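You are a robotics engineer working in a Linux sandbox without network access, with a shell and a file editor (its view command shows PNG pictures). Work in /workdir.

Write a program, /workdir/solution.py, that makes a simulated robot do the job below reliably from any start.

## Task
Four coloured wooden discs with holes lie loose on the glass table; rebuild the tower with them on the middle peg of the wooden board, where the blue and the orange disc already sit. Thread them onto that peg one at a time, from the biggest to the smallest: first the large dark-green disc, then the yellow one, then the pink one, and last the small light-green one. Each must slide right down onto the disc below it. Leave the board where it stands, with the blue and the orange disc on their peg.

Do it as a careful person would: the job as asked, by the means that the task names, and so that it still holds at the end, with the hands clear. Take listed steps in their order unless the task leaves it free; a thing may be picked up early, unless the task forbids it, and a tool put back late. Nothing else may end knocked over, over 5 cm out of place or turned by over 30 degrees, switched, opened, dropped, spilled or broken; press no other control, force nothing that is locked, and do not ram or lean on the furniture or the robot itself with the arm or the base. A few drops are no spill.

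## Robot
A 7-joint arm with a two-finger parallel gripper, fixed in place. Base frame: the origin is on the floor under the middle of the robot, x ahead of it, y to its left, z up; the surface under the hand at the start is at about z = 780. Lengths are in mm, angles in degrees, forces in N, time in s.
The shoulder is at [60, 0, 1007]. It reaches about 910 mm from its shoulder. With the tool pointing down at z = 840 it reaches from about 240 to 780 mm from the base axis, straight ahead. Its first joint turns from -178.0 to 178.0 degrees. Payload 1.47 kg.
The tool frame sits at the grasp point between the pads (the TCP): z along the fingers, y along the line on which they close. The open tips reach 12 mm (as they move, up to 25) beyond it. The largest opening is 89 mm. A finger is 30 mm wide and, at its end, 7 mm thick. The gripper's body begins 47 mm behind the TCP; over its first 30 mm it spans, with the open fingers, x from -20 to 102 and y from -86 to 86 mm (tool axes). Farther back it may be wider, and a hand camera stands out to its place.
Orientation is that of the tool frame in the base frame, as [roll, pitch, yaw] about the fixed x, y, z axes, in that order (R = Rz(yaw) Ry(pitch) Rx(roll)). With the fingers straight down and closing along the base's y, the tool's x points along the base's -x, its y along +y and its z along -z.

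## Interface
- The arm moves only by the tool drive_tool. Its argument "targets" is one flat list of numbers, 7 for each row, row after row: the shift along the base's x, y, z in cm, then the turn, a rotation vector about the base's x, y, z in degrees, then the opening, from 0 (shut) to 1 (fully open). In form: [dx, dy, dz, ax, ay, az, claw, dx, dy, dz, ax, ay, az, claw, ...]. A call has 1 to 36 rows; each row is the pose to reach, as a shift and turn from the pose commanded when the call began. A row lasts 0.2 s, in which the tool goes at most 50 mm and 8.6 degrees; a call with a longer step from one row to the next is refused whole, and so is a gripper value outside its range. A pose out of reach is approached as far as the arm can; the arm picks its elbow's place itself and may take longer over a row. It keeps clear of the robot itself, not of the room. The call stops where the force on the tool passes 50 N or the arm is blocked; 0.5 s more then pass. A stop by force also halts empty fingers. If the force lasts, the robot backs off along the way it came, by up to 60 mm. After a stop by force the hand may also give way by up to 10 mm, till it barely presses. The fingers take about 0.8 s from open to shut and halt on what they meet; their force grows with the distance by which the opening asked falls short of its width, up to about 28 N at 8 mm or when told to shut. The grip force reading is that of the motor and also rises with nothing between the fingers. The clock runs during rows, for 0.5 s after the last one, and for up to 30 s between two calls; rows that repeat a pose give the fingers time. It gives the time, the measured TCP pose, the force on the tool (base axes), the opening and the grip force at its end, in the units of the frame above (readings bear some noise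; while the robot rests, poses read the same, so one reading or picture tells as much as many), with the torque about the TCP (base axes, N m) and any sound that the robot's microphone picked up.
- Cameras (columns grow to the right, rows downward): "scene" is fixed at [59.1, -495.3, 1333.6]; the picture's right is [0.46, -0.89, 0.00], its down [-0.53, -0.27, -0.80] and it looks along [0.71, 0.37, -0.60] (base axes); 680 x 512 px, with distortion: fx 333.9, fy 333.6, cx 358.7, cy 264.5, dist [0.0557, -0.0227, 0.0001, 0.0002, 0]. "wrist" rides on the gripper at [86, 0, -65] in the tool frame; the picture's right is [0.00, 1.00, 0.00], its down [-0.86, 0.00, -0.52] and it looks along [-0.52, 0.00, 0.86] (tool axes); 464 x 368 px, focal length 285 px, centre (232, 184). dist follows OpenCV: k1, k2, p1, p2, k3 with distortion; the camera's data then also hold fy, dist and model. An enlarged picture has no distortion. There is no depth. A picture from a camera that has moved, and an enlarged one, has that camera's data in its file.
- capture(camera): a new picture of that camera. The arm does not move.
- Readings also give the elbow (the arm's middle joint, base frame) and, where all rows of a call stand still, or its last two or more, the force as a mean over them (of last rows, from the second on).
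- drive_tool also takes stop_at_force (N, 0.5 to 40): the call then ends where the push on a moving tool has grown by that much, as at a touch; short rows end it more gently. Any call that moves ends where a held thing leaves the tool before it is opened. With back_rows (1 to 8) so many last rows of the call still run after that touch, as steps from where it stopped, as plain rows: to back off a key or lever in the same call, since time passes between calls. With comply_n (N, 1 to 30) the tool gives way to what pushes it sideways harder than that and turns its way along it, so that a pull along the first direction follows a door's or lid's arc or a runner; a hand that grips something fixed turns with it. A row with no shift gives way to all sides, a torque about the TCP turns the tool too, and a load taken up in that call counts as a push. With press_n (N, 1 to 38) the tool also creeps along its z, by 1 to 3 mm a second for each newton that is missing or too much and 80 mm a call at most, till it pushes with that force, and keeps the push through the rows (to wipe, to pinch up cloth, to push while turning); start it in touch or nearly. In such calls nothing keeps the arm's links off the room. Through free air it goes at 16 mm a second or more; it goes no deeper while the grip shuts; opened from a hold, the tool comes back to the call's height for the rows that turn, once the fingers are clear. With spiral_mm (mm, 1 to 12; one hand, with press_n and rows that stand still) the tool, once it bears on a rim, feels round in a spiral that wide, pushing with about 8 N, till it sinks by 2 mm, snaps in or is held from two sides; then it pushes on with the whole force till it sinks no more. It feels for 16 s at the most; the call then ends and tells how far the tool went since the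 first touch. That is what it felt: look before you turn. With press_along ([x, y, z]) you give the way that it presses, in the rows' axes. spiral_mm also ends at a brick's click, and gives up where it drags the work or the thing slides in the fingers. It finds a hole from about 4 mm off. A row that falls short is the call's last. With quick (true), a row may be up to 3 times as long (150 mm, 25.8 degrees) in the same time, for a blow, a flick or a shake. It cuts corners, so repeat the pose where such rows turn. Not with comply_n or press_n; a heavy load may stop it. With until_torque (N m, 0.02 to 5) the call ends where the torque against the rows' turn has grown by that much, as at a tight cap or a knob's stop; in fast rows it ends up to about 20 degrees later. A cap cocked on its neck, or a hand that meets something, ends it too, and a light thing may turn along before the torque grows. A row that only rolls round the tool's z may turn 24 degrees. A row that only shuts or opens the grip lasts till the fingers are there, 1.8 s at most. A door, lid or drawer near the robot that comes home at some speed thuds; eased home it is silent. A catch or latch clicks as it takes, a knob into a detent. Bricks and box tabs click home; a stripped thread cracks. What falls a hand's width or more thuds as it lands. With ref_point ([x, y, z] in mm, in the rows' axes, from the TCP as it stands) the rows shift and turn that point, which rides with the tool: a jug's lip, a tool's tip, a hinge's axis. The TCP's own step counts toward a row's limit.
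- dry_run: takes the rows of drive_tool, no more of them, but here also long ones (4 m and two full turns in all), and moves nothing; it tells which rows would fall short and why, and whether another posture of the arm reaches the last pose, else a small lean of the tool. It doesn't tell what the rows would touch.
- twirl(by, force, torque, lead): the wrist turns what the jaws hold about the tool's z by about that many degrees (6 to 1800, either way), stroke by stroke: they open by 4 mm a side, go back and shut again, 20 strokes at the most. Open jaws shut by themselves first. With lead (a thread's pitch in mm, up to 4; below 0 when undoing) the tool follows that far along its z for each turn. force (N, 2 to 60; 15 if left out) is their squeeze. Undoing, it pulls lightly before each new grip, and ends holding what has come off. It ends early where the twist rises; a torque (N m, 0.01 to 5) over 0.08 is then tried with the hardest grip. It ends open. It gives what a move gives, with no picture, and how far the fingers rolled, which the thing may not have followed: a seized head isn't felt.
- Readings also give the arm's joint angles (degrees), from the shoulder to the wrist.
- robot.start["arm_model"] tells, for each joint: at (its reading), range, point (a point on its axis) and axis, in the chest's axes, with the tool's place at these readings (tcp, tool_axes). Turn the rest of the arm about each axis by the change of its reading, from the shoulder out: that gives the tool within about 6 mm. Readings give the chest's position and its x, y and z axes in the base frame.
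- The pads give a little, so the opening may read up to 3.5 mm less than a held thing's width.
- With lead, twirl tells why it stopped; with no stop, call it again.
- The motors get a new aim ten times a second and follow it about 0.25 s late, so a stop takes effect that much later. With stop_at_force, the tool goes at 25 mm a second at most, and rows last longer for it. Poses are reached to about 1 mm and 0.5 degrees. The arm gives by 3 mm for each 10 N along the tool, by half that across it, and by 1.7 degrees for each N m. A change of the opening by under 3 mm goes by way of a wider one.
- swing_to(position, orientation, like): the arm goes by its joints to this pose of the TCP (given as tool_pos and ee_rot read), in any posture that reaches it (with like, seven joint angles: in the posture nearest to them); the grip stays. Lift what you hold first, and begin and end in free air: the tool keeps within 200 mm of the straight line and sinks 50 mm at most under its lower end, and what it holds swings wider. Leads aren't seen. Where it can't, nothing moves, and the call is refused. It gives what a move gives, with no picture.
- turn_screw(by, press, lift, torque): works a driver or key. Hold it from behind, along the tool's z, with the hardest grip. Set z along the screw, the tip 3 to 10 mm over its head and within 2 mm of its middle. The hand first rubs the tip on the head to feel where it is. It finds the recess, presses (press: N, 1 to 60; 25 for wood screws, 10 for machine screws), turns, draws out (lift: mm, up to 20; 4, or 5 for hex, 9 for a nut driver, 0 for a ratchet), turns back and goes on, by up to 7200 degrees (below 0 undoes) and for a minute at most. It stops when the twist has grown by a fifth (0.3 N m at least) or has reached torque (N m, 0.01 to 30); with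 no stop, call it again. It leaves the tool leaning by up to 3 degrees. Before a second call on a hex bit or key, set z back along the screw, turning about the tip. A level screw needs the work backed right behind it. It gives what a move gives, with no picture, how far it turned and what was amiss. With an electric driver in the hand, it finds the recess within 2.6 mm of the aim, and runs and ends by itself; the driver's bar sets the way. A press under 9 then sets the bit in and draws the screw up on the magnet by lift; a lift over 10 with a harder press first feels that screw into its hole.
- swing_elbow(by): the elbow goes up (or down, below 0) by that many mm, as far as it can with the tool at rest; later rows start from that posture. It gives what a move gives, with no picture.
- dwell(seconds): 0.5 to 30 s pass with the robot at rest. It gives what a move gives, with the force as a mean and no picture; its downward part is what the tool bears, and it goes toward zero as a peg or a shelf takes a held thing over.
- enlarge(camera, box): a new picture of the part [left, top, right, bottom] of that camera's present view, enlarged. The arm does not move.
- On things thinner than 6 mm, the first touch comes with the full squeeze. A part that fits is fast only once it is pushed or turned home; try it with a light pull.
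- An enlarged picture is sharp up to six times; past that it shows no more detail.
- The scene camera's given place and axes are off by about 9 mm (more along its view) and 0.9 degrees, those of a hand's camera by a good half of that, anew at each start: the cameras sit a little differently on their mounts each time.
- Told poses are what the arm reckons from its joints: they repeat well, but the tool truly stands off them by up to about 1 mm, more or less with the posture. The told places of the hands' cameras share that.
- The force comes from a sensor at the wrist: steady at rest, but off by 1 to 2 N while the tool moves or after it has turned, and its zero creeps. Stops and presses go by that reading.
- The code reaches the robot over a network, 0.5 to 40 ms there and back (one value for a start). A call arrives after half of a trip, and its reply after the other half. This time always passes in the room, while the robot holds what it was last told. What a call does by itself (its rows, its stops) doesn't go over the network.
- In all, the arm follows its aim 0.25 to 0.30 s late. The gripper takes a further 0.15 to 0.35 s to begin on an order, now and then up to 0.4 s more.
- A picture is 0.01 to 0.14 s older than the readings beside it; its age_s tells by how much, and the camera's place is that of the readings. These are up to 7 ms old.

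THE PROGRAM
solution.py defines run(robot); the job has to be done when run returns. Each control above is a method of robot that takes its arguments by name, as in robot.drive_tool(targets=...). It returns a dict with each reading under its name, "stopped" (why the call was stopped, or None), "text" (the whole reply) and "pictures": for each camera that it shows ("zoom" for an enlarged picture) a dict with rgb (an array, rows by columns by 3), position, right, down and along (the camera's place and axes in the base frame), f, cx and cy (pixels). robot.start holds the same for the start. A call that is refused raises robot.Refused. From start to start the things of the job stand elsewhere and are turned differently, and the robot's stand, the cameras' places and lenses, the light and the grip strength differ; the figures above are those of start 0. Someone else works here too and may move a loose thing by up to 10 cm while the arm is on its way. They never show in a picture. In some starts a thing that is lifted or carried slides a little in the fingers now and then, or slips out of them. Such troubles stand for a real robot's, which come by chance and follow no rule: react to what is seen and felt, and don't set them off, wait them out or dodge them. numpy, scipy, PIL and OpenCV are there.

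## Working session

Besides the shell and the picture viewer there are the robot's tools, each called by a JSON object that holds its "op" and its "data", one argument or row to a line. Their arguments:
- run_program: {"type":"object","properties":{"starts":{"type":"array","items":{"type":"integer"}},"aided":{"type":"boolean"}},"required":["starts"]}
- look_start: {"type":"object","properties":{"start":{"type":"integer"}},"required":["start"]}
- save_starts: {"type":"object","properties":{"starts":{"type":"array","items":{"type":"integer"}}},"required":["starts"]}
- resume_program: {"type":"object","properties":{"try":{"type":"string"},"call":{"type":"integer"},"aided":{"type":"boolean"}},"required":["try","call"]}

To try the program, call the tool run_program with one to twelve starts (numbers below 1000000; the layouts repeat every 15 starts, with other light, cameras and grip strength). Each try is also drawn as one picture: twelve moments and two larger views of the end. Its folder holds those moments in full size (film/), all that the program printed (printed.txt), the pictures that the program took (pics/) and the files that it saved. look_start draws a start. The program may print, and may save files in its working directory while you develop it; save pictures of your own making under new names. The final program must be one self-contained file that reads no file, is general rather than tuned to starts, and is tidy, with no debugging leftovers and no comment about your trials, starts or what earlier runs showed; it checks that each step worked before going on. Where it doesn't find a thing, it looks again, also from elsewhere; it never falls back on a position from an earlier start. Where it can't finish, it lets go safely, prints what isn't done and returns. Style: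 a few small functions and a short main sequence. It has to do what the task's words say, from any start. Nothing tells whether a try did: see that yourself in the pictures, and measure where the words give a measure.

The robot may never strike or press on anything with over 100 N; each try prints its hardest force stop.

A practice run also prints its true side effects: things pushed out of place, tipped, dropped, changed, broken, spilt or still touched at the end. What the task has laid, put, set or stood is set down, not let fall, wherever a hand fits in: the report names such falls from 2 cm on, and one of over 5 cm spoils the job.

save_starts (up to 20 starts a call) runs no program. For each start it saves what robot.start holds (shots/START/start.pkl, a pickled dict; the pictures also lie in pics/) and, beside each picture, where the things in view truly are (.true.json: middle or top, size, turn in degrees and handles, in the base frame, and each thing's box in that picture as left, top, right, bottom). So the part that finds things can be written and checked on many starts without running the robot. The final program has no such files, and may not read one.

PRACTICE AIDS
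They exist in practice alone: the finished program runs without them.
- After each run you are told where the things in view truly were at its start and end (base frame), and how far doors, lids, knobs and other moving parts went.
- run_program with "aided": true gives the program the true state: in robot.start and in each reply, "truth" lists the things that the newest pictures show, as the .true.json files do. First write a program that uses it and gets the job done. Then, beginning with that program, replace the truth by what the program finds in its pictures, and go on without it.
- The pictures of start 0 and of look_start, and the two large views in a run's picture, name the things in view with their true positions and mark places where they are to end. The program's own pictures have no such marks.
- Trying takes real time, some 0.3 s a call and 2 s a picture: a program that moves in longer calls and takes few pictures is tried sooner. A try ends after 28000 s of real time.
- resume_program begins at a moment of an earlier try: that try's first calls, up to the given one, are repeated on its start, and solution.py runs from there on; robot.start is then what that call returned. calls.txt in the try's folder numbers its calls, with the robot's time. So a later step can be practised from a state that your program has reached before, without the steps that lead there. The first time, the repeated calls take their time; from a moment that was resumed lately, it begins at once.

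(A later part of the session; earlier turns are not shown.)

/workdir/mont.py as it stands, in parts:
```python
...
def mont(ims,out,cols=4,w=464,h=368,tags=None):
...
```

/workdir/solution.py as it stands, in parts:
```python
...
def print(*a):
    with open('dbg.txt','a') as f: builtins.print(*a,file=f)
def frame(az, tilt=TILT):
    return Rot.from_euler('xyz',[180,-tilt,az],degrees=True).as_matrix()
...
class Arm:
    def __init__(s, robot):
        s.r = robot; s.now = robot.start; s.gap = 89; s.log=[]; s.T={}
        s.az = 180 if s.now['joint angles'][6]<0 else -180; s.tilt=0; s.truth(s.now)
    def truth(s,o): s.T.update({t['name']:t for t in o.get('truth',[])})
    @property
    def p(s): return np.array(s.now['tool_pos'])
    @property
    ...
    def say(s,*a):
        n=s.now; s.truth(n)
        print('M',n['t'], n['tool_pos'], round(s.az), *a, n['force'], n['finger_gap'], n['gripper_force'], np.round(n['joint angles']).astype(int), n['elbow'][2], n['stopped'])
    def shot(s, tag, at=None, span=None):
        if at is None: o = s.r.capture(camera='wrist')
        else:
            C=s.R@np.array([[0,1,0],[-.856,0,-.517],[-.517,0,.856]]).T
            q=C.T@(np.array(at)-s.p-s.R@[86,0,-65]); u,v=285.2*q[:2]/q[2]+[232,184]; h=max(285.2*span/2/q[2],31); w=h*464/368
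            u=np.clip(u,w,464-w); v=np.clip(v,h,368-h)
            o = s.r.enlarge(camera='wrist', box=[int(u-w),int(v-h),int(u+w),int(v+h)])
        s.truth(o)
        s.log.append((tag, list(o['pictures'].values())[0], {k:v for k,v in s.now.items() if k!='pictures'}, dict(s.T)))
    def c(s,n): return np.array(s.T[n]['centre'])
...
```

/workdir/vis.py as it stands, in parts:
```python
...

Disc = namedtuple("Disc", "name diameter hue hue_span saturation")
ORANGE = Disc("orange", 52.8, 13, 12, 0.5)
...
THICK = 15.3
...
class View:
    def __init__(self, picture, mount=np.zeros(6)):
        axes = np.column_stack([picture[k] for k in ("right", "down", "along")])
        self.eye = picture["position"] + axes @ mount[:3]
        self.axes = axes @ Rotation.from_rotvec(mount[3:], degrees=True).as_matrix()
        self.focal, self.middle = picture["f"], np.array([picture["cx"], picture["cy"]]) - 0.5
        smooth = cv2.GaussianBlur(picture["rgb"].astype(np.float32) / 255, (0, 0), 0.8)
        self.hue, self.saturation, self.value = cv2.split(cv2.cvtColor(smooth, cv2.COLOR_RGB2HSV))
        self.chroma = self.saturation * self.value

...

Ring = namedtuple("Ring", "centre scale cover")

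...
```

View /workdir/m.png

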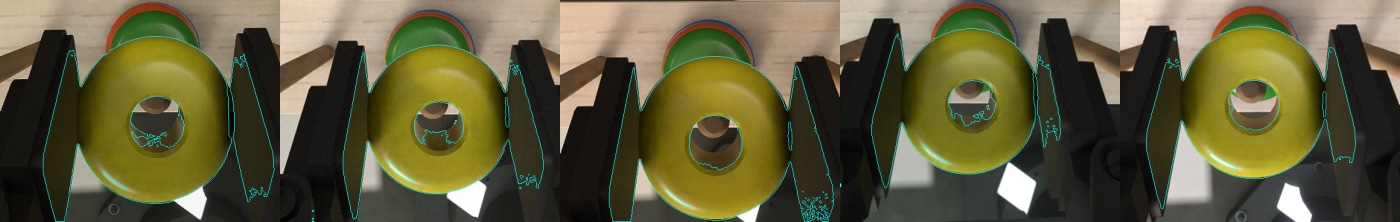

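```bash
cd /workdir; cat > core.py <<'EOF'
"""Rebuild the tower of discs on the middle peg of the board.

The hand leans back by TILT throughout. Its camera then looks straight down, and the peg passes
in front of the gripper's body, so that each disc can be led all the way down before it is let go.
Lengths are in mm and angles in degrees; an azimuth is the compass direction the fingers point in.
"""
from collections import namedtuple

import cv2
import numpy as np
from scipy.ndimage import map_coordinates
from scipy.optimize import least_squares
from scipy.spatial.transform import Rotation

Disc = namedtuple("Disc", "name diameter hue hue_span saturation")
Ring = namedtuple("Ring", "centre scale cover")

ORANGE = Disc("orange", 52.8, 15, 12, 0.5)
LOOSE = [Disc("dark-green", 48.3, 120, 24, 0.35), Disc("yellow", 43.6, 57, 15, 0.35),
         Disc("pink", 39.1, 346, 17, 0.3), Disc("light-green", 34.1, 87, 18, 0.27)]
THICK = 15.3
WOOD_HUE = 33
BOARD_HALF_LENGTH, BOARD_HALF_WIDTH, BOARD_HEIGHT = 100, 40, 12.3
PEG_RADIUS, PEG_SPACING, PEG_HEIGHT = 5.1, 67.5, 145
TABLE_ABOUT = 780

UP = np.array([0.0, 0.0, 1.0])
SHOULDER = np.array([60.0, 0.0, 1007.0])
CAMERA = np.array([86.0, 0.0, -65.0])
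CAMERA_AXES = np.array([[0, 1, 0], [-0.856, 0, -0.517], [-0.517, 0, 0.856]]).T
FULL_GAP = 89
SLACK = 18      # how much wider than a disc the fingers stand as they come down round it
TILT = 35
TRAVEL = 198    # height of the TCP over the table at which hand and disc clear the pegs


class Trouble(Exception):
    """A step has not worked."""


def heading(azimuth):
    angle = np.radians(azimuth)
    return np.stack([np.cos(angle), np.sin(angle), 0 * angle], axis=-1)


def bearing(point):
    return np.degrees(np.arctan2(point[1] - SHOULDER[1], point[0] - SHOULDER[0]))


def at_height(point, z):
    return np.array([point[0], point[1], z])


def apart(a, b):
    """Level distance between points."""
    return np.linalg.norm((a - b)[..., :2], axis=-1)


def attitude(azimuth, tilt=TILT):
    return Rotation.from_euler("xyz", [180, -tilt, azimuth], degrees=True)


def fingertip(gap):
    """How far the tips reach beyond the TCP: the fingers swing on links."""
    return np.sqrt(55 ** 2 - (gap / 2 - 9) ** 2) - 30


def grip_point(disc):
    """Where a held disc's centre belongs, in the tool frame."""
    return np.array([-10.3, 0, fingertip(disc.diameter) - 4.7])


# ---------------------------------------------------------------- seeing

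class View:
    """A wrist picture, with the camera's place corrected by its mounting error."""

    def __init__(self, picture, mount):
        axes = np.column_stack([picture[key] for key in ("right", "down", "along")])
        self.eye = picture["position"] + axes @ mount[:3]
        self.axes = axes @ Rotation.from_rotvec(mount[3:], degrees=True).as_matrix()
        self.focal, self.middle = picture["f"], np.array([picture["cx"], picture["cy"]]) - 0.5
        smooth = cv2.GaussianBlur(picture["rgb"].astype(np.float32) / 255, (0, 0), 0.8)
        self.hue, self.saturation, self.value = cv2.split(cv2.cvtColor(smooth, cv2.COLOR_RGB2HSV))
        self.chroma = self.saturation * self.value

    def pixels(self, points):
        local = (points - self.eye) @ self.axes
        return self.focal * local[..., :2] / local[..., 2:] + self.middle

    def on_level(self, pixels, z):
        rays = np.insert((pixels - self.middle) / self.focal, 2, 1, axis=-1) @ self.axes.T
        return self.eye + rays * (z - self.eye[2]) / rays[..., 2:]

    def sample(self, layer, points):
        return map_coordinates(layer, np.moveaxis(self.pixels(points), -1, 0)[::-1], order=1, mode="nearest")

    def hue_gap(self, hue):
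        return np.abs((self.hue - hue + 180) % 360 - 180)

    def tint(self, disc):
        """How strongly each pixel shows the disc's colour."""
        return self.chroma * np.clip(1 - (self.hue_gap(disc.hue) / 50) ** 2, 0, 1)

    def outlines(self, disc):
        mask = (self.hue_gap(disc.hue) < disc.hue_span) & (self.saturation > disc.saturation) & (self.chroma > 0.05)
        mask = cv2.morphologyEx(mask.astype(np.uint8), cv2.MORPH_OPEN, np.ones((3, 3), np.uint8))
        contours, _ = cv2.findContours(mask, cv2.RETR_EXTERNAL, cv2.CHAIN_APPROX_NONE)
        return [contour[:, 0] for contour in contours if len(contour) >= 30]


def rough_circle(points, disc):
    """The circle (x, y, radius) of about the disc's size that most of the points lie on, or None."""
    flat = points[:, :2] @ [1, 1j]
    a, b, c = flat[np.random.default_rng(0).integers(len(flat), size=(3, 1000))]
    with np.errstate(all="ignore"):
        ratio = (c - a) / (b - a)
        centres = a + (b - a) * (ratio - abs(ratio) ** 2) / (2j * ratio.imag)
        radii = abs(a - centres)
        votes = (abs(abs(flat[:, None] - centres) - radii) < 1).sum(0) * (abs(2 * radii / disc.diameter - 1.05) < 0.35)
    best = votes.argmax()
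    return [centres[best].real, centres[best].imag, radii[best]] if votes[best] >= 15 else None


def fit_ring(view, disc, z, circle):
    """Refine a circle on the edge of the disc's colour; cover is the share of its rim that shows."""
    drop = view.eye[2] - z
    grain = drop / view.focal
    spokes, middle = heading(np.arange(0, 360, 5.0)), at_height(circle, z)
    reach = circle[2] + np.linspace(-1, 1, 61) * (1.5 + 2.5 * grain)
    profiles = view.sample(view.tint(disc), middle + spokes[:, None] * reach[:, None])
    sharp = profiles[:, -1] < 0.6 * profiles[:, 0] - 0.01
    falls = np.clip(profiles[:, :-4] - profiles[:, 4:], 1e-6, None) ** 4
    rim = middle + spokes * (falls @ reach[2:-2] / falls.sum(1))[:, None]
    bulge = THICK / 2 * (np.hypot(1, ((rim - view.eye) * spokes).sum(1) / drop) - 1)
    for loss in ("soft_l1", "cauchy"):
        fit = least_squares(lambda c: sharp * (apart(rim, c) - bulge - c[2]), circle,
                            loss=loss, f_scale=0.15 + 0.4 * grain)
        circle = fit.x
    cover = np.mean(sharp & (np.abs(fit.fun) < 0.5 + 0.3 * grain))
    return Ring(at_height(circle, z), 2 * circle[2] / disc.diameter, cover)


def is_disc(view, disc, ring):
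    """Round, of the right size and hue, and with a hole."""
    spokes = heading(np.arange(0, 360, 15.0))
    body, hole = ring.centre + spokes * 0.36 * ring.scale * disc.diameter, ring.centre + spokes * 3
    tint = view.tint(disc)
    return (ring.cover > 0.5 and 0.8 < ring.scale < 1.25
            and np.median(view.sample(view.hue_gap(disc.hue), body)) < 0.75 * disc.hue_span
            and np.percentile(view.sample(tint, hole), 25) < 0.75 * np.median(view.sample(tint, body)))


def find_disc(view, disc, z):
    """The centre of the disc, expected near height z and ranged by its apparent size; or None."""
    circles = [rough_circle(view.on_level(outline, z), disc) for outline in view.outlines(disc)]
    rings = [fit_ring(view, disc, z, circle) for circle in circles if circle]
    ring = max((ring for ring in rings if is_disc(view, disc, ring)), key=lambda ring: ring.cover, default=None)
    return ring and view.eye + (ring.centre - view.eye) / ring.scale


def find_peg_tip(view, disc, centre, z):
    """The tip at height z, as the largest round patch of wood in front of the top disc; or None."""
    rim = view.pixels(centre + heading(np.arange(0, 360, 10.0)) * 0.47 * disc.diameter)
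    inside = cv2.fillConvexPoly(np.zeros(view.hue.shape, np.uint8), rim.astype(np.int32), 1) > 0
    disc_hue = disc.hue + np.median((view.hue[inside] - disc.hue + 180) % 360 - 180)
    wood = (inside & (view.hue_gap(WOOD_HUE) < np.minimum(view.hue_gap(disc_hue), 18))
            & (view.value > 0.4 * np.median(view.value[inside])))
    wood = cv2.morphologyEx(wood.astype(np.uint8), cv2.MORPH_CLOSE, np.ones((5, 5), np.uint8))
    _, radius, _, pixel = cv2.minMaxLoc(cv2.GaussianBlur(cv2.distanceTransform(wood, cv2.DIST_L2, 0), (0, 0), 1))
    widest = z - PEG_RADIUS
    if abs(radius * (view.eye[2] - widest) / view.focal - PEG_RADIUS) > 1:
        return None
    return at_height(view.on_level(np.array(pixel), widest), z)


def find_board_azimuth(view, tip):
    """The direction square to the row of pegs, away from the robot, seen from over the middle tip."""
    azimuths = np.arange(0, 180, 0.5)
    sides = heading(azimuths + 90)[:, None] * np.array([[-PEG_SPACING], [PEG_SPACING]])
    shafts = tip + sides[:, :, None] - UP * np.arange(5, 105, 5.0)[:, None]
    score = view.sample(view.chroma * (view.hue_gap(WOOD_HUE) < 15), shafts).mean((1, 2))
    weight = np.clip(score - 0.8 * score.max(), 0, None)
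    azimuth = np.degrees(np.angle(weight @ np.exp(2j * np.radians(azimuths)))) / 2
    return bearing(tip) + (azimuth - bearing(tip) + 90) % 180 - 90


def find_clutter(view, disc, centre):
    """Points on coloured things round the disc, such as other discs and wires."""
    coloured = (view.saturation > 0.35) & (view.chroma > 0.2) & (view.hue_gap(WOOD_HUE - 5) > 18)
    points = view.on_level(2 * np.argwhere(coloured[::2, ::2])[:, ::-1], centre[2] + THICK / 2)
    distance = apart(points, centre)
    return points[(distance > disc.diameter / 2 + 5) & (distance < 120)]


def fit_mount(views, centres):
    """The camera's mounting error and the true place of one disc that was sighted from many poses."""
    seen = np.array([(centre - view.eye) @ view.axes for view, centre in zip(views, centres)])

    def misfit(x):
        due = np.array([(x[6:9] - view.eye) @ view.axes - x[:3] for view in views])
        due = due @ Rotation.from_rotvec(x[3:6], degrees=True).as_matrix()
        across = (due - seen * due[:, 2:] / seen[:, 2:])[:, :2]
        return np.r_[across.ravel() / 0.4, due[:, 2] - seen[:, 2] * x[9],
                     x[:3] / [5, 5, 8], x[3:6] / 0.5, (x[9] - 1) / 0.005]

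    fit = least_squares(misfit, np.r_[np.zeros(6), centres[0], 1], loss="soft_l1")
    if np.sqrt(np.mean(fit.fun ** 2)) > 1.5:
        raise Trouble("the sightings of the tower disagree")
    return fit.x[:6], fit.x[6:9]


# ---------------------------------------------------------------- moving

class Arm:
    """The robot, moved by TCP position, azimuth and tilt."""

    def __init__(self, robot):
        self.robot, self.mount, self.opening = robot, np.zeros(6), FULL_GAP
        self.note(robot.start, -np.copysign(180, robot.start["joint angles"][6]))

    def note(self, reply, azimuth_about):
        self.position, self.gap = np.array(reply["tool_pos"]), reply["finger_gap"]
        self.rotation = Rotation.from_euler("xyz", reply["ee_rot"], degrees=True)
        self.azimuth = azimuth_about + (reply["ee_rot"][2] - azimuth_about + 180) % 360 - 180
        self.tilt = -reply["ee_rot"][1]

    def drive(self, position, azimuth, tilt=TILT, step=35, **options):
        """Go along a straight line; tells why the arm stopped early, if it did."""
        shift, turn = position - self.position, np.array([azimuth - self.azimuth, tilt - self.tilt])
        count = int(np.clip(np.ceil(max(np.linalg.norm(shift) / step, np.linalg.norm(turn) / 6)), 1, 36))
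        rows = []
        for part in np.arange(1, count + 1) / count:
            rotation = attitude(*(part * turn + [self.azimuth, self.tilt])) * self.rotation.inv()
            rows += [*(part * shift / 10), *rotation.as_rotvec(degrees=True), self.opening / FULL_GAP]
        reply = self.robot.drive_tool(targets=[float(number) for number in rows], **options)
        self.note(reply, azimuth - turn[0] / 2)
        return reply["stopped"]

    def go(self, position, azimuth, tilt=TILT, **options):
        """Like drive, for a pose that has to be reached."""
        for _ in range(3):
            stopped = self.drive(position, azimuth, tilt, **options)
            if stopped:
                raise Trouble(stopped)
            if np.linalg.norm(self.position - position) < 3 and abs(self.azimuth - azimuth) < 3:
                return
        raise Trouble("a pose is out of reach")

    def put_camera(self, eye, azimuth, tilt=TILT):
        self.go(eye - attitude(azimuth, tilt).apply(CAMERA), azimuth, tilt)

    def grip(self, opening):
        self.opening = opening
        self.note(self.robot.drive_tool(targets=[0] * 6 + [opening / FULL_GAP]), self.azimuth)

    def holds(self, disc):
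        return self.opening == 0 and -4 < self.gap - disc.diameter < 3

    def look(self):
        return View(self.robot.capture(camera="wrist")["pictures"]["wrist"], self.mount)

    def look_at(self, point, span):
        """An enlarged picture that shows span mm round the point."""
        lens = self.robot.start["pictures"]["wrist"]
        size = np.array(lens["rgb"].shape[1::-1])
        local = (self.rotation.inv().apply(point - self.position) - CAMERA) @ CAMERA_AXES - self.mount[:3]
        half = size / 2 * np.clip(lens["f"] * span / local[2] / size[1], 1 / 6, 1)
        middle = np.clip(lens["f"] * local[:2] / local[2] + [lens["cx"], lens["cy"]], half, size - half)
        box = [int(round(edge)) for edge in (*(middle - half), *(middle + half))]
        return View(self.robot.enlarge(camera="wrist", box=box)["pictures"]["zoom"], self.mount)


def wrist_centre(position, rotation):
    axis = rotation.apply(UP)
    top = position - 247 * axis
    side = np.cross(axis, np.cross(SHOULDER - top, axis))
    return top + 76 * side / np.linalg.norm(side)


def hand_clearance(disc, points):
    """Least distance from points in the tool frame to fingers, knuckles, body and camera; below 0 inside."""
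    radius, half_gap = disc.diameter / 2, (disc.diameter + SLACK) / 2
    low = np.array([[-15, radius, -30], [-20, 0, -100], [-65, 0, -290], [60, 0, -130]])
    high = np.array([[15, half_gap + 10, 24], [20, half_gap + 42, -25], [45, 60, -75], [115, 40, -50]])
    folded = np.column_stack([points[:, 0], abs(points[:, 1]), points[:, 2]])[:, None]
    outside = np.maximum(low - folded, folded - high)
    return (np.linalg.norm(outside.clip(0), axis=2) + outside.max(2).clip(None, 0)).min()


def grasp_merit(disc, centre, azimuth, obstacles):
    """High for an approach that leaves room round hand and forearm and is in easy reach."""
    rotation = attitude(azimuth)
    position = centre - rotation.apply(grip_point(disc))
    hand = hand_clearance(disc, rotation.inv().apply(obstacles - position))
    wrist, lifted = wrist_centre(position, rotation), wrist_centre(position + 170 * UP, rotation)
    forearm = np.linspace(wrist, wrist - 200 * heading(bearing(wrist)) + 50 * UP, 6)
    arm = np.linalg.norm(obstacles[:, None] - forearm, axis=2).min()
    cramped, stretched = 300 - np.linalg.norm(wrist - SHOULDER), np.linalg.norm(lifted - SHOULDER) - 590
    return (min(hand, 30) + 3 * min(hand, 8) + 0.4 * min(arm, 150) - 0.3 * max(cramped, 0) - max(cramped - 70, 0)
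            - 0.5 * max(stretched, 0) - 0.05 * abs(azimuth - bearing(centre)) - 0.02 * abs(azimuth))


def retried(step, tries):
    """Run step(attempt) until it works."""
    for attempt in range(tries - 1):
        try:
            return step(attempt)
        except Trouble as trouble:
            print(f"Trying again: {trouble}")
    return step(tries - 1)


# ---------------------------------------------------------------- the job

class Job:
    def __init__(self, robot):
        self.arm = Arm(robot)
        self.table = TABLE_ABOUT
        self.places = {}          # where each disc was last seen
        self.tower = [ORANGE]     # the discs above the blue one
        self.tip = None           # top of the middle peg
        self.azimuth = None       # square to the row of pegs
        self.free_spot = None     # a place on the table that a disc was taken from
        self.blocked = []         # grasps (centre, azimuth) that have failed

    def seat(self, index):
        """Height of the centre of that disc of the tower."""
        return self.table + BOARD_HEIGHT + (index + 1.5) * THICK

    def rise(self):
        arm = self.arm
        if arm.position[2] < self.table + TRAVEL - 5:
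            arm.go(at_height(arm.position, self.table + TRAVEL), arm.azimuth, arm.tilt, step=25)

    def search(self, disc, z):
        """Look down on the table from one place after another, nearest first, until the disc shows."""
        arm = self.arm
        eyes = [at_height(SHOULDER + reach * heading(angle), self.table + height)
                for reach, height in ((460, 450), (640, 380)) for angle in (15, -20, 50, -50, 80)]
        for eye in sorted(eyes, key=lambda eye: apart(eye, self.places.get(disc, eyes[0]))):
            arm.drive(eye - attitude(bearing(eye), 31).apply(CAMERA), bearing(eye), 31)
            view = arm.look()
            for other in [other for other in LOOSE if other != disc and other not in self.tower] + [disc]:
                centre = find_disc(view, other, z if other == disc else self.table + THICK / 2)
                if centre is not None:
                    self.places[other] = centre
            if centre is not None:
                return centre
        raise Trouble(f"the {disc.name} disc is nowhere to be seen")

    def calibrate(self, attempt):
        """Sight the orange disc from several poses to learn how the camera sits and how high the table is."""
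        arm, views, centres = self.arm, [], []
        centre = self.search(ORANGE, self.seat(0))
        ahead = bearing(centre) - 15 + 10 * attempt
        for angle, offset, height, turn, tilt in ((90, 150, 400, 0, TILT), (-90, 150, 400, 0, TILT),
                                                  (0, 0, 275, -70, TILT), (0, 0, 275, 0, TILT), (0, 0, 275, 90, TILT),
                                                  (45, 85, 245, 45, 0), (-35, 85, 245, -35, 0)):
            arm.put_camera(centre + offset * heading(ahead + angle) + height * UP, ahead + turn, tilt)
            view = arm.look_at(centre, 110)
            seen = find_disc(view, ORANGE, centre[2])
            if seen is not None:
                views.append(view)
                centres.append(seen)
                centre = np.mean(centres, axis=0)
        if len(views) < 6:
            raise Trouble("the orange disc was sighted too seldom")
        arm.mount, self.places[ORANGE] = fit_mount(views, centres)
        self.table += self.places[ORANGE][2] - self.seat(0)
        self.tip, self.azimuth = at_height(self.places[ORANGE], self.table + PEG_HEIGHT), ahead

    def sight_peg(self):
        """Bring the camera over the middle peg and measure its tip and the line of the pegs."""
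        arm, top, z = self.arm, self.tower[-1], self.seat(len(self.tower) - 1)
        for back in (12, 12, 8, 16, 12):
            eye = self.tip - back * heading(self.azimuth)
            arm.go(at_height(eye - attitude(self.azimuth).apply(CAMERA), self.table + TRAVEL), self.azimuth, step=25)
            view = arm.look_at(at_height(self.tip, z), 90)
            centre = find_disc(view, top, z)
            if centre is None:
                self.tip = at_height(self.search(top, z), self.tip[2])
                continue
            tip = find_peg_tip(view, top, centre, self.tip[2])
            if tip is not None and apart(tip, self.tip) < 5 and apart(tip, centre) < 5:
                self.tip, self.azimuth = tip, find_board_azimuth(arm.look(), tip)
                return
            self.tip = at_height(centre, self.tip[2])
        raise Trouble("the tip of the middle peg does not show")

    def board_points(self):
        """Points on the board, its pegs and the tower."""
        across, along = heading(self.azimuth), heading(self.azimuth + 90)
        spokes, foot = heading(np.arange(0, 360, 20.0)), at_height(self.tip, self.table + BOARD_HEIGHT)
        plate = [foot + a * BOARD_HALF_LENGTH * along + b * BOARD_HALF_WIDTH * across
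                 for a in np.linspace(-1, 1, 26) for b in np.linspace(-1, 1, 11)]
        pegs = [point + side * PEG_SPACING * along + PEG_RADIUS * spokes[::3]
                for side in (-1, 0, 1) for point in np.linspace(foot, self.tip, 14)]
        discs = [at_height(foot, self.seat(index)) + (disc.diameter / 2 + 3) * spokes
                 for index, disc in enumerate([ORANGE] + self.tower, -1)]
        return np.vstack(plate + pegs + discs)

    def choose_azimuth(self, disc, centre, clutter):
        obstacles = np.vstack([self.board_points(), clutter])
        obstacles = obstacles[obstacles[:, 2] > centre[2] - 4]
        failed = [azimuth for place, azimuth in self.blocked if apart(place, centre) < 10]
        return max(bearing(centre) + np.arange(-135, 136, 7.5),
                   key=lambda azimuth: grasp_merit(disc, centre, azimuth, obstacles)
                   - sum(max(0, 40 - abs(azimuth - other)) for other in failed))

    def hover(self, disc):
        """Bring the open hand high over the disc, turned for the best grasp; gives its centre and that azimuth."""
        arm, z = self.arm, self.table + THICK / 2
        centre, clutter = self.places.get(disc), np.empty((0, 3))
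        arm.opening = disc.diameter + SLACK
        for look in range(6):
            if centre is None:
                centre = self.search(disc, z)
            azimuth = self.choose_azimuth(disc, centre, clutter)
            arm.go(at_height(centre - attitude(azimuth).apply(grip_point(disc)), self.table + TRAVEL), azimuth)
            view, expected = arm.look(), centre
            centre = find_disc(view, disc, z)
            if centre is not None:
                centre = find_disc(arm.look_at(centre, disc.diameter + 30), disc, centre[2])
            if centre is not None:
                self.places[disc], clutter = centre, find_clutter(view, disc, centre)
                well_turned = abs(self.choose_azimuth(disc, centre, clutter) - azimuth) < 10 or look > 1
                if apart(centre, expected) < 10 and well_turned:
                    return centre, azimuth
        raise Trouble(f"the {disc.name} disc cannot be made out from above")

    def pick(self, disc):
        """Lower the fingers round the disc until they touch what it lies on, then grip it."""
        arm = self.arm
        centre, azimuth = self.hover(disc)
        offset = attitude(azimuth).apply(grip_point(disc))
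        self.blocked.append((centre, azimuth))
        arm.go(at_height(centre - offset, self.table + TRAVEL - 10), azimuth)
        arm.go(centre - offset + 22 * UP, azimuth, step=5, stop_at_force=6)
        expected, centre = centre, find_disc(arm.look_at(centre, disc.diameter + 25), disc, centre[2])
        if centre is None or np.linalg.norm(centre - expected) > 6:
            raise Trouble(f"the {disc.name} disc is no longer under the hand")
        arm.go(centre - offset + 3 * UP, azimuth, step=4, stop_at_force=4)
        touched = arm.drive(centre - offset - 7 * UP, azimuth, step=1.5, stop_at_force=3)
        advance = (fingertip(disc.diameter) - fingertip(arm.gap)) * np.cos(np.radians(TILT))
        arm.go(at_height(centre - offset, arm.position[2] + advance + 0.6) if touched else centre - offset, azimuth)
        arm.grip(0)
        if not arm.holds(disc):
            raise Trouble(f"the fingers missed the {disc.name} disc")
        self.blocked.pop()
        self.rise()
        if centre[2] < self.table + THICK / 2 + 3 or self.free_spot is None:
            self.free_spot = centre - offset, azimuth
        else:
            raise Trouble(f"the {disc.name} disc did not lie flat on the table and needs a new grip")

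    def held_offset(self, disc):
        """From the TCP to the centre of the held disc, once the hand is square to the board."""
        arm = self.arm
        expected = arm.position + arm.rotation.apply(grip_point(disc))
        centre = find_disc(arm.look_at(expected, disc.diameter + 20), disc, expected[2]) if arm.holds(disc) else None
        if centre is None or np.linalg.norm(centre - expected) > 7:
            raise Trouble(f"the {disc.name} disc does not sit well in the fingers")
        return (attitude(self.azimuth) * arm.rotation.inv()).apply(centre - arm.position)

    def thread(self, disc):
        """Centre the hole over the peg and lead the disc down until it rests on the tower."""
        arm = self.arm
        self.sight_peg()
        offset = self.held_offset(disc)
        for _ in range(4):
            arm.go(self.tip - offset + 15 * UP, self.azimuth, step=15)
            offset = self.held_offset(disc)
            if apart(arm.position + offset, self.tip) < 1.2:
                break
        arm.go(self.tip - offset - 15 * UP, self.azimuth, step=2, stop_at_force=4)
        seated = at_height(self.tip, self.seat(len(self.tower))) - offset
        arm.drive(seated + 6 * UP, self.azimuth, step=5, stop_at_force=5)
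        for force in (3, 8, 15):
            arm.drive(seated - 4 * UP, self.azimuth, step=1.5, stop_at_force=force)
            if arm.position[2] < seated[2] + 4:
                break
        arm.grip(disc.diameter + 12)
        arm.go(arm.position - 60 * arm.rotation.apply(UP), self.azimuth, step=20)
        self.rise()

    def is_seated(self, disc):
        """Whether the disc shows on the peg, right on top of the tower."""
        seat = at_height(self.tip, self.seat(len(self.tower)))
        self.arm.go(at_height(seat - 45 * heading(self.azimuth), self.table + TRAVEL), self.azimuth)
        centre = find_disc(self.arm.look_at(seat, 90), disc, seat[2])
        return centre is not None and np.linalg.norm(centre - seat) < 6

    def clear_hand(self, disc):
        """Get back to an empty hand at travel height; a disc still held is laid down on the table."""
        arm = self.arm
        arm.note(arm.robot.dwell(seconds=1), arm.azimuth)
        if arm.opening == 0 and arm.gap > 10 and arm.position[2] > self.table + 50 and self.free_spot:
            position, azimuth = self.free_spot
            self.rise()
            arm.go(at_height(position, self.table + TRAVEL), azimuth, step=25)
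            if not arm.drive(position + 15 * UP, azimuth, step=5, stop_at_force=5):
                arm.drive(position - 5 * UP, azimuth, step=1.5, stop_at_force=3)
        if arm.opening == 0:
            arm.grip(disc.diameter + 12)
        self.rise()

    def stack(self, disc, attempt):
        if attempt:
            self.clear_hand(disc)
        if not (attempt and self.is_seated(disc)):
            self.pick(disc)
            self.thread(disc)
            if not self.is_seated(disc):
                raise Trouble(f"the {disc.name} disc does not show on top of the tower")
        self.tower.append(disc)


def run(robot):
    job, disc = Job(robot), LOOSE[0]
    try:
        job.rise()
        retried(job.calibrate, 3)
        job.sight_peg()
        for disc in LOOSE:
            retried(lambda attempt: job.stack(disc, attempt), 8)
        job.arm.go(job.arm.position + 80 * UP, job.azimuth)
        print("The tower is rebuilt.")
    except (Trouble, robot.Refused) as trouble:
        left = ", ".join(other.name for other in LOOSE if other not in job.tower)
        print(f"Stopped: {trouble}. Discs not on the tower: {left or 'none'}.")
        try:
            job.clear_hand(disc)
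        except (Trouble, robot.Refused) as further:
            print(f"The hand could not be cleared: {further}")
EOF
cat > harness.py <<'EOF'


# ---- practice harness
import pickle as _pk
_run = run
def dbg(*a):
    with open('dbg.txt','a') as f: print(*a,file=f)
class _Spy:
    def __init__(s, r): s.r=r; s.start=r.start; s.Refused=r.Refused; s.n=0; s.T={}; s.hook=None
    def __getattr__(s, name):
        def call(**kw):
            if s.hook: kw=s.hook(name,kw) or kw
            o=getattr(s.r,name)(**kw); s.n+=1
            for t in o.get('truth',[]): s.T[t['name']]=t
            if 'tool_pos' in o: dbg('M',s.n,o['t'],o['tool_pos'],round(o['ee_rot'][2]),o['force'],o['finger_gap'],'J',*[round(j) for j in o['joint angles']],'|',(o['stopped'] or '')[:70],*[l for l in o['text'].split('\n') if 'sound' in l or 'heard' in l])
            return o
        return call
def _wrap(name,spy):
    f=globals()[name]
    def g(*a):
        r=f(*a); dbg('V',spy.n,name,*[x.name for x in a if isinstance(x,Disc)],None if r is None else np.round(np.hstack(r) if isinstance(r,tuple) else r,2).tolist()); return r
    globals()[name]=g
def run(robot):
    spy=_Spy(robot)
    for n in ('find_disc','find_peg_tip','find_board_azimuth','fit_mount'): _wrap(n,spy)
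    if 'inject' in globals(): inject(spy)
    _run(spy)
EOF
cat core.py harness.py > solution.py; python -c "import solution"
```

```text
(no output)
```

{"op": "run_program", "data": {
  "starts": [103,107,112,117]
}}

```text
start 103: the program ran to its end; ended at 182 s after 128 calls; force stops 0; side effects: none; picture: runs/006_start103/film.png
truly, at the start (base frame, mm): large green disc middle [573.0, 128.0, 788.0], turned -3.0 degrees; middle peg top [471.0, 175.0, 792.0], turned -92.0 degrees; yellow disc middle [378.0, 67.0, 788.0], turned 17.0 degrees; pink disc middle [452.0, 553.0, 788.0], turned 176.0 degrees; small green disc middle [331.0, 458.0, 788.0], turned -169.0 degrees; orange disc middle [472.0, 176.0, 815.0], turned -73.0 degrees; blue disc middle [471.0, 175.0, 800.0], turned -90.0 degrees; wooden peg board middle [471.0, 175.0, 852.0], turned -92.0 degrees
truly, at the end (base frame, mm): large green disc middle [472.0, 176.0, 831.0], turned -95.0 degrees; middle peg top [472.0, 176.0, 792.0], turned -92.0 degrees; yellow disc middle [472.0, 176.0, 846.0], turned -108.0 degrees; pink disc middle [472.0, 176.0, 861.0], turned 125.0 degrees; small green disc middle [472.0, 176.0, 876.0], turned 131.0 degrees; orange disc middle [472.0, 176.0, 815.0], turned -73.0 degrees; blue disc middle [471.0, 175.0, 800.0], turned -90.0 degrees; wooden peg board middle [472.0, 176.0, 852.0], turned -92.0 degrees; terminal cover middle [603.0, 417.0, 816.0], turned to -0.0 degrees (shut 0.0, open 85.0); mains cord middle [723.0, 79.0, 783.0]; red stop button middle [631.0, 523.0, 869.0], slid to 0.0 (shut 0.0, open 4.0)
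truly, parts that move: terminal cover turns from 0 (shut) to 85 (open) degrees: -0 at the start, -0 to -0 on the way, -0 at the end; red stop button slides from 0 (shut) to 4 (open) mm: 0 at the start, 0 to 0 on the way, 0 at the end
The tower is rebuilt.

start 107: the program ran to its end; ended at 184 s after 129 calls; force stops 0; side effects: none; picture: runs/006_start107/film.png
truly, at the start (base frame, mm): large green disc middle [616.0, 30.0, 788.0], turned -160.0 degrees; middle peg top [521.0, 175.0, 792.0], turned -92.0 degrees; yellow disc middle [356.0, 150.0, 788.0], turned -21.0 degrees; pink disc middle [471.0, 548.0, 788.0], turned 59.0 degrees; small green disc middle [449.0, 342.0, 788.0], turned -17.0 degrees; orange disc middle [522.0, 176.0, 815.0], turned -73.0 degrees; blue disc middle [521.0, 175.0, 800.0], turned -90.0 degrees; wooden peg board middle [521.0, 175.0, 852.0], turned -92.0 degrees
truly, at the end (base frame, mm): large green disc middle [522.0, 176.0, 831.0], turned 150.0 degrees; middle peg top [521.0, 176.0, 792.0], turned -92.0 degrees; yellow disc middle [520.0, 176.0, 846.0], turned 44.0 degrees; pink disc middle [521.0, 176.0, 861.0], turned 4.0 degrees; small green disc middle [521.0, 176.0, 876.0], turned -52.0 degrees; orange disc middle [522.0, 177.0, 815.0], turned -73.0 degrees; blue disc middle [521.0, 176.0, 800.0], turned -90.0 degrees; wooden peg board middle [521.0, 176.0, 852.0], turned -92.0 degrees; terminal cover middle [653.0, 417.0, 816.0], turned to -0.0 degrees (shut 0.0, open 85.0); mains cord middle [773.0, 79.0, 783.0]
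truly, parts that move: terminal cover turns from 0 (shut) to 85 (open) degrees: -0 at the start, -0 to -0 on the way, -0 at the end; red stop button slides from 0 (shut) to 4 (open) mm: 0 at the start, 0 to 0 on the way, 0 at the end
The tower is rebuilt.

start 112: the program ran to its end; ended at 542 s after 380 calls; force stops 0; side effects: none; picture: runs/006_start112/film.png
truly, at the start (base frame, mm): large green disc middle [762.0, 18.0, 788.0], turned -63.0 degrees; middle peg top [521.0, 125.0, 792.0], turned -92.0 degrees; yellow disc middle [463.0, -31.0, 788.0], turned 135.0 degrees; pink disc middle [518.0, 454.0, 788.0], turned -145.0 degrees; small green disc middle [446.0, 366.0, 788.0], turned -99.0 degrees; orange disc middle [522.0, 126.0, 815.0], turned -73.0 degrees; blue disc middle [521.0, 125.0, 800.0], turned -90.0 degrees; wooden peg board middle [521.0, 125.0, 852.0], turned -92.0 degrees
truly, at the end (base frame, mm): large green disc middle [521.0, 126.0, 831.0], turned -109.0 degrees; middle peg top [522.0, 126.0, 792.0], turned -92.0 degrees; yellow disc middle [463.0, -31.0, 788.0], turned 135.0 degrees; pink disc middle [518.0, 454.0, 788.0], turned -145.0 degrees; small green disc middle [446.0, 366.0, 788.0], turned -99.0 degrees; orange disc middle [522.0, 126.0, 815.0], turned -73.0 degrees; blue disc middle [521.0, 125.0, 800.0], turned -90.0 degrees; wooden peg board middle [522.0, 126.0, 852.0], turned -92.0 degrees; mains cord middle [773.0, 29.0, 783.0]; terminal cover middle [653.0, 367.0, 816.0], turned to -0.0 degrees (shut 0.0, open 85.0); power unit middle [723.0, 414.0, 818.0], turned -90.0 degrees; red stop button middle [681.0, 473.0, 869.0], slid to 0.0 (shut 0.0, open 4.0); black capacitor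 middle [785.0, 458.0, 863.0], turned -90.0 degrees
truly, parts that move: terminal cover turns from 0 (shut) to 85 (open) degrees: -0 at the start, -0 to -0 on the way, -0 at the end; red stop button slides from 0 (shut) to 4 (open) mm: 0 at the start, 0 to 0 on the way, 0 at the end
Trying again: the dark-green disc does not show on top of the tower
Trying again: the dark-green disc cannot be made out from above
Trying again: the dark-green disc cannot be made out from above
Trying again: the dark-green disc cannot be made out from above
Trying again: the dark-green disc cannot be made out from above
Trying again: the dark-green disc cannot be made out from above
Trying again: the dark-green disc cannot be made out from above
Stopped: the dark-green disc cannot be made out from above. Discs not on the tower: dark-green, yellow, pink, light-green.

start 117: the program ran to its end; ended at 186 s after 128 calls; force stops 0; side effects: none; picture: runs/006_start117/film.png
truly, at the start (base frame, mm): large green disc middle [736.0, -37.0, 788.0], turned 94.0 degrees; middle peg top [521.0, 75.0, 792.0], turned -92.0 degrees; yellow disc middle [399.0, -100.0, 788.0], turned -145.0 degrees; pink disc middle [517.0, 489.0, 788.0], turned 103.0 degrees; small green disc middle [358.0, 372.0, 788.0], turned -116.0 degrees; orange disc middle [522.0, 76.0, 815.0], turned -73.0 degrees; blue disc middle [521.0, 75.0, 800.0], turned -90.0 degrees; wooden peg board middle [521.0, 75.0, 852.0], turned -92.0 degrees; mains cord middle [773.0, -21.0, 783.0]
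truly, at the end (base frame, mm): large green disc middle [522.0, 76.0, 831.0], turned 27.0 degrees; middle peg top [521.0, 75.0, 792.0], turned -92.0 degrees; yellow disc middle [521.0, 76.0, 846.0], turned 138.0 degrees; pink disc middle [522.0, 75.0, 861.0], turned 53.0 degrees; small green disc middle [521.0, 76.0, 876.0], turned -134.0 degrees; orange disc middle [523.0, 76.0, 815.0], turned -73.0 degrees; blue disc middle [521.0, 75.0, 800.0], turned -90.0 degrees; wooden peg board middle [521.0, 75.0, 852.0], turned -92.0 degrees; terminal cover middle [653.0, 317.0, 816.0], turned to -0.0 degrees (shut 0.0, open 85.0); mains cord middle [773.0, -21.0, 783.0]; red stop button middle [681.0, 423.0, 869.0], slid to 0.0 (shut 0.0, open 4.0)
truly, parts that move: terminal cover turns from 0 (shut) to 85 (open) degrees: -0 at the start, -0 to -0 on the way, -0 at the end; red stop button slides from 0 (shut) to 4 (open) mm: 0 at the start, 0 to 0 on the way, 0 at the end
The tower is rebuilt.
```

```bash
cd /workdir; cat > lp.py <<'EOF'
import json,glob,cv2,numpy as np
def load(run,n):
    f=glob.glob(f'/workdir/runs/{run}/pics/{n:03d}_*.png')[0]; p=json.load(open(f[:-4]+'.json'))
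    p={k:(np.array(v) if isinstance(v,list) else v) for k,v in p.items()}; p['rgb']=cv2.imread(f)[...,::-1].copy(); return p
def mount(run):
    return np.array(eval([l for l in open(f'/workdir/runs/{run}/dbg.txt') if 'fit_mount' in l][-1].split('fit_mount')[1])[:6])
EOF
grep "^V" runs/006_start112/dbg.txt | sed -n 13,36p
python - <<'EOF'
from lp import *; from core import *; from mont import mont
import re
run='006_start112'
ns=[int(l.split()[1]) for l in open(f'runs/{run}/dbg.txt') if 'dark-green None' in l][:3]
ims=[]
for n in ns:
    p=load(run,n); v=View(p,mount(run)); d=LOOSE[0]; im=p['rgb'].copy()
    for o in v.outlines(d):
        cv2.polylines(im,[o],True,(0,255,255)); c=rough_circle(v.on_level(o,830),d)
        if c: r=fit_ring(v,d,830,c); print(n,r,is_disc(v,d,r),np.median(v.sample(v.hue,r.centre+17*heading(np.arange(0,360,15.)))))
    ims.append(im)
mont(ims,'m.png',cols=3,w=350,h=278)
EOF
```

```text
V 16 fit_mount [0.63, 3.19, 5.7, 0.02, 0.46, 0.02, 522.48, 124.45, 814.43]
V 18 find_disc orange [522.34, 124.97, 814.09]
V 18 find_peg_tip orange [521.65, 124.89, 924.18]
V 19 find_board_azimuth -2.42
V 21 find_disc dark-green [761.94, 16.87, 786.87]
V 22 find_disc dark-green [762.26, 16.87, 787.67]
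V 25 find_disc dark-green [761.87, 17.31, 787.05]
V 32 find_disc orange [522.44, 124.89, 813.99]
V 32 find_peg_tip orange [521.74, 124.95, 924.18]
V 33 find_board_azimuth -2.7
V 34 find_disc dark-green [474.69, 127.26, 955.46]
V 36 find_disc dark-green [521.77, 125.84, 939.58]
V 46 find_disc dark-green None
V 49 find_disc dark-green None
V 51 find_disc dark-green None
V 53 find_disc yellow None
V 53 find_disc pink None
V 53 find_disc light-green [443.18, 368.03, 780.6]
V 53 find_disc dark-green None
V 55 find_disc yellow None
V 55 find_disc pink None
V 55 find_disc light-green None
V 55 find_disc dark-green None
V 57 find_disc yellow [463.65, -30.27, 794.67]Traceback (most recent call last):
  File "<stdin>", line 7, in <module>
  File "/workdir/lp.py", line 3, in load
    f=glob.glob(f'/workdir/runs/{run}/pics/{n:03d}_*.png')[0]; p=json.load(open(f[:-4]+'.json'))
      ~~~~~~~~~~~~~~~~~~~~~~~~~~~~~~~~~~~~~~~~~~~~~~~~~~~~^^^
IndexError: list index out of range
```

View /workdir/m.png

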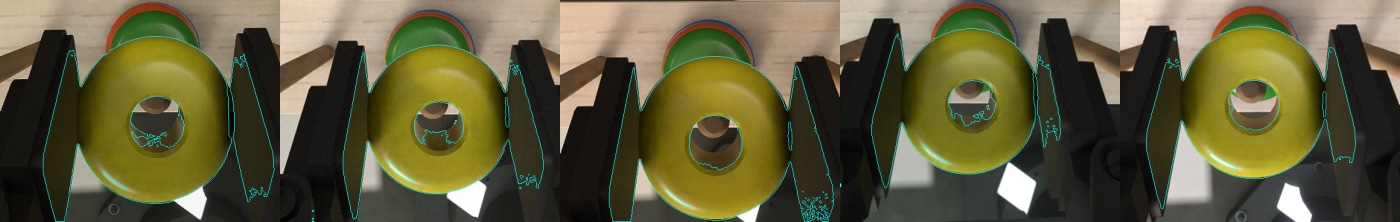

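```bash
cd /workdir; ls runs/006_start112/pics/*.png | xargs -n1 basename | head -26 | tr '\n' ' '; grep -E "capture|enlarge" runs/006_start112/calls.txt | head -24 | awk '{printf $1" "}'
cat > lp.py <<'EOF'
import json,glob,cv2,numpy as np
def load(run,n):
    ns=[int(l.split()[0]) for l in open(f'/workdir/runs/{run}/calls.txt') if 'capture' in l or 'enlarge' in l]
    f=sorted(glob.glob(f'/workdir/runs/{run}/pics/*.png'))[2:][ns.index(n)]; p=json.load(open(f[:-4]+'.json'))
    p={k:(np.array(v) if isinstance(v,list) else v) for k,v in p.items()}; p['rgb']=cv2.imread(f)[...,::-1].copy(); return p
def mount(run):
    return np.array(eval([l for l in open(f'/workdir/runs/{run}/dbg.txt') if 'fit_mount' in l][-1].split('fit_mount')[1])[:6])
def why(items,cols=4,w=320):
    import core as C; from mont import mont
    ims=[]
    for run,n,d,z in items:
        d=([C.ORANGE]+C.LOOSE)[d]
        p=load(run,n); v=C.View(p,mount(run)); im=p['rgb'].copy()
        for o in v.outlines(d):
            cv2.polylines(im,[o],True,(0,255,255)); c=C.rough_circle(v.on_level(o,z),d)
            if c:
                r=C.fit_ring(v,d,z,c); sp=C.heading(np.arange(0,360,15.))
                if r.cover>.2: print(run,n,r.centre.round(1),round(r.scale,3),round(r.cover,2),C.is_disc(v,d,r),[round(float(np.median(v.sample(l,r.centre+.36*d.diameter*sp))),2) for l in (v.hue,v.saturation,v.value)])
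                for q in v.pixels(r.centre+sp*r.scale*d.diameter/2): cv2.circle(im,tuple(int(x) for x in q),2,(255,0,255),-1)
        ims.append(im)
    mont(ims,'/workdir/m.png',cols=cols,w=w,h=int(w*368/464),tags=[f'{i[0]} {i[1]}' for i in items])
EOF
python -c "
from lp import *
why([('006_start112',n,1,830) for n in (46,49,55,57)])"
```

```text
000_scene.png 000_wrist.png 003_wrist.png 005_zoom.png 007_zoom.png 010_zoom.png 012_zoom.png 015_zoom.png 017_zoom.png 020_zoom.png 022_zoom.png 023_wrist.png 025_wrist.png 026_zoom.png 031_zoom.png 040_zoom.png 041_wrist.png 042_zoom.png 044_zoom.png 057_zoom.png 060_zoom.png 063_wrist.png 065_wrist.png 067_wrist.png 070_wrist.png 072_wrist.png 2 4 6 8 10 12 14 16 18 19 21 22 25 32 33 34 36 46 49 51 53 55 57 59 006_start112 46 [521.7 125.2 830. ] 0.983 1.0 False [100.95, 0.55, 0.39]
006_start112 49 [521.9 125.3 830. ] 0.982 1.0 False [101.51, 0.53, 0.44]
006_start112 57 [521.9 124.9 830. ] 0.919 1.0 False [101.12, 0.55, 0.53]xargs: basename: terminated by signal 13
```

View /workdir/m.png

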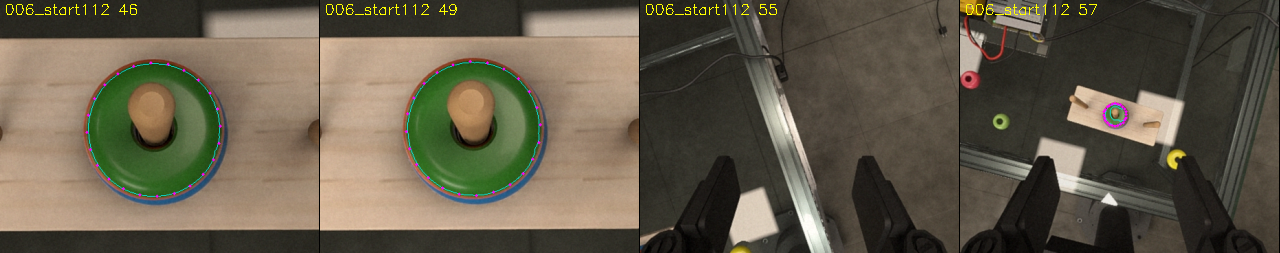

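```bash
cd /workdir; cat > hs.py <<'EOF'
from core import *
import pickle,glob,collections
np.set_printoptions(precision=2,suppress=True,linewidth=170)
N=dict(zip(['large green disc','yellow disc','pink disc','small green disc'],LOOSE)); N['orange disc']=ORANGE
S=collections.defaultdict(list); M=pickle.load(open('M.pkl','rb')); sp=heading(np.arange(0,360,15.))
for f in sorted(glob.glob('runs/00[45]_*/log.pkl')):
    L=pickle.load(open(f,'rb')); s=int(f.split('start')[1].split('/')[0])
    for tag,pic,now,T in L:
        k=tag.split()[0]; n=tag[len(k)+1:] or 'orange disc'
        if k in('cal','hoverz','near','placed','peg'):
            v=View(pic,M[s]); d=N[n]; b=np.array(T[n]['centre'])+sp*.36*d.diameter
            if k=='peg': b=at_height(T['middle peg']['top'],922)+sp*2.5
            S[n,k].append([np.median(v.sample(l,b)) for l in((v.hue-d.hue+180)%360-180+d.hue,v.saturation,v.value)])
for k in sorted(S): a=np.array(S[k]); print(k,a.min(0),np.median(a,0),a.max(0))
EOF
python hs.py
```

```text
('large green disc', 'hoverz') [105.72   0.48   0.37] [111.29   0.56   0.43] [116.62   0.66   0.56]
('large green disc', 'near') [104.74   0.6    0.24] [111.62   0.63   0.31] [118.36   0.67   0.47]
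('large green disc', 'placed') [103.76   0.47   0.38] [110.86   0.52   0.5 ] [118.94   0.6    0.64]
('orange disc', 'cal') [13.23  0.62  0.57] [14.67  0.73  0.75] [18.37  0.8   1.  ]
('orange disc', 'peg') [29.68  0.33  0.6 ] [32.98  0.4   0.71] [35.74  0.48  0.99]
('pink disc', 'hoverz') [348.37   0.58   0.63] [352.11   0.6    0.83] [355.39   0.66   0.99]
('pink disc', 'near') [348.47   0.63   0.39] [352.1    0.66   0.5 ] [355.27   0.69   0.73]
('pink disc', 'placed') [348.93   0.56   0.68] [352.28   0.62   0.75] [355.33   0.66   0.99]
('small green disc', 'hoverz') [77.1   0.46  0.58] [84.58  0.48  0.69] [94.36  0.53  0.82]
('small green disc', 'near') [77.85  0.47  0.25] [85.61  0.5   0.38] [95.62  0.56  0.57]
('small green disc', 'placed') [76.57  0.45  0.56] [84.15  0.48  0.7 ] [93.52  0.53  0.9 ]
('yellow disc', 'hoverz') [51.57  0.7   0.61] [56.02  0.76  0.73] [60.92  0.81  0.92]
('yellow disc', 'near') [50.83  0.78  0.39] [55.6   0.81  0.51] [60.64  0.85  0.82]
('yellow disc', 'placed') [51.4   0.67  0.63] [56.14  0.72  0.75] [60.28  0.8   1.  ]
```

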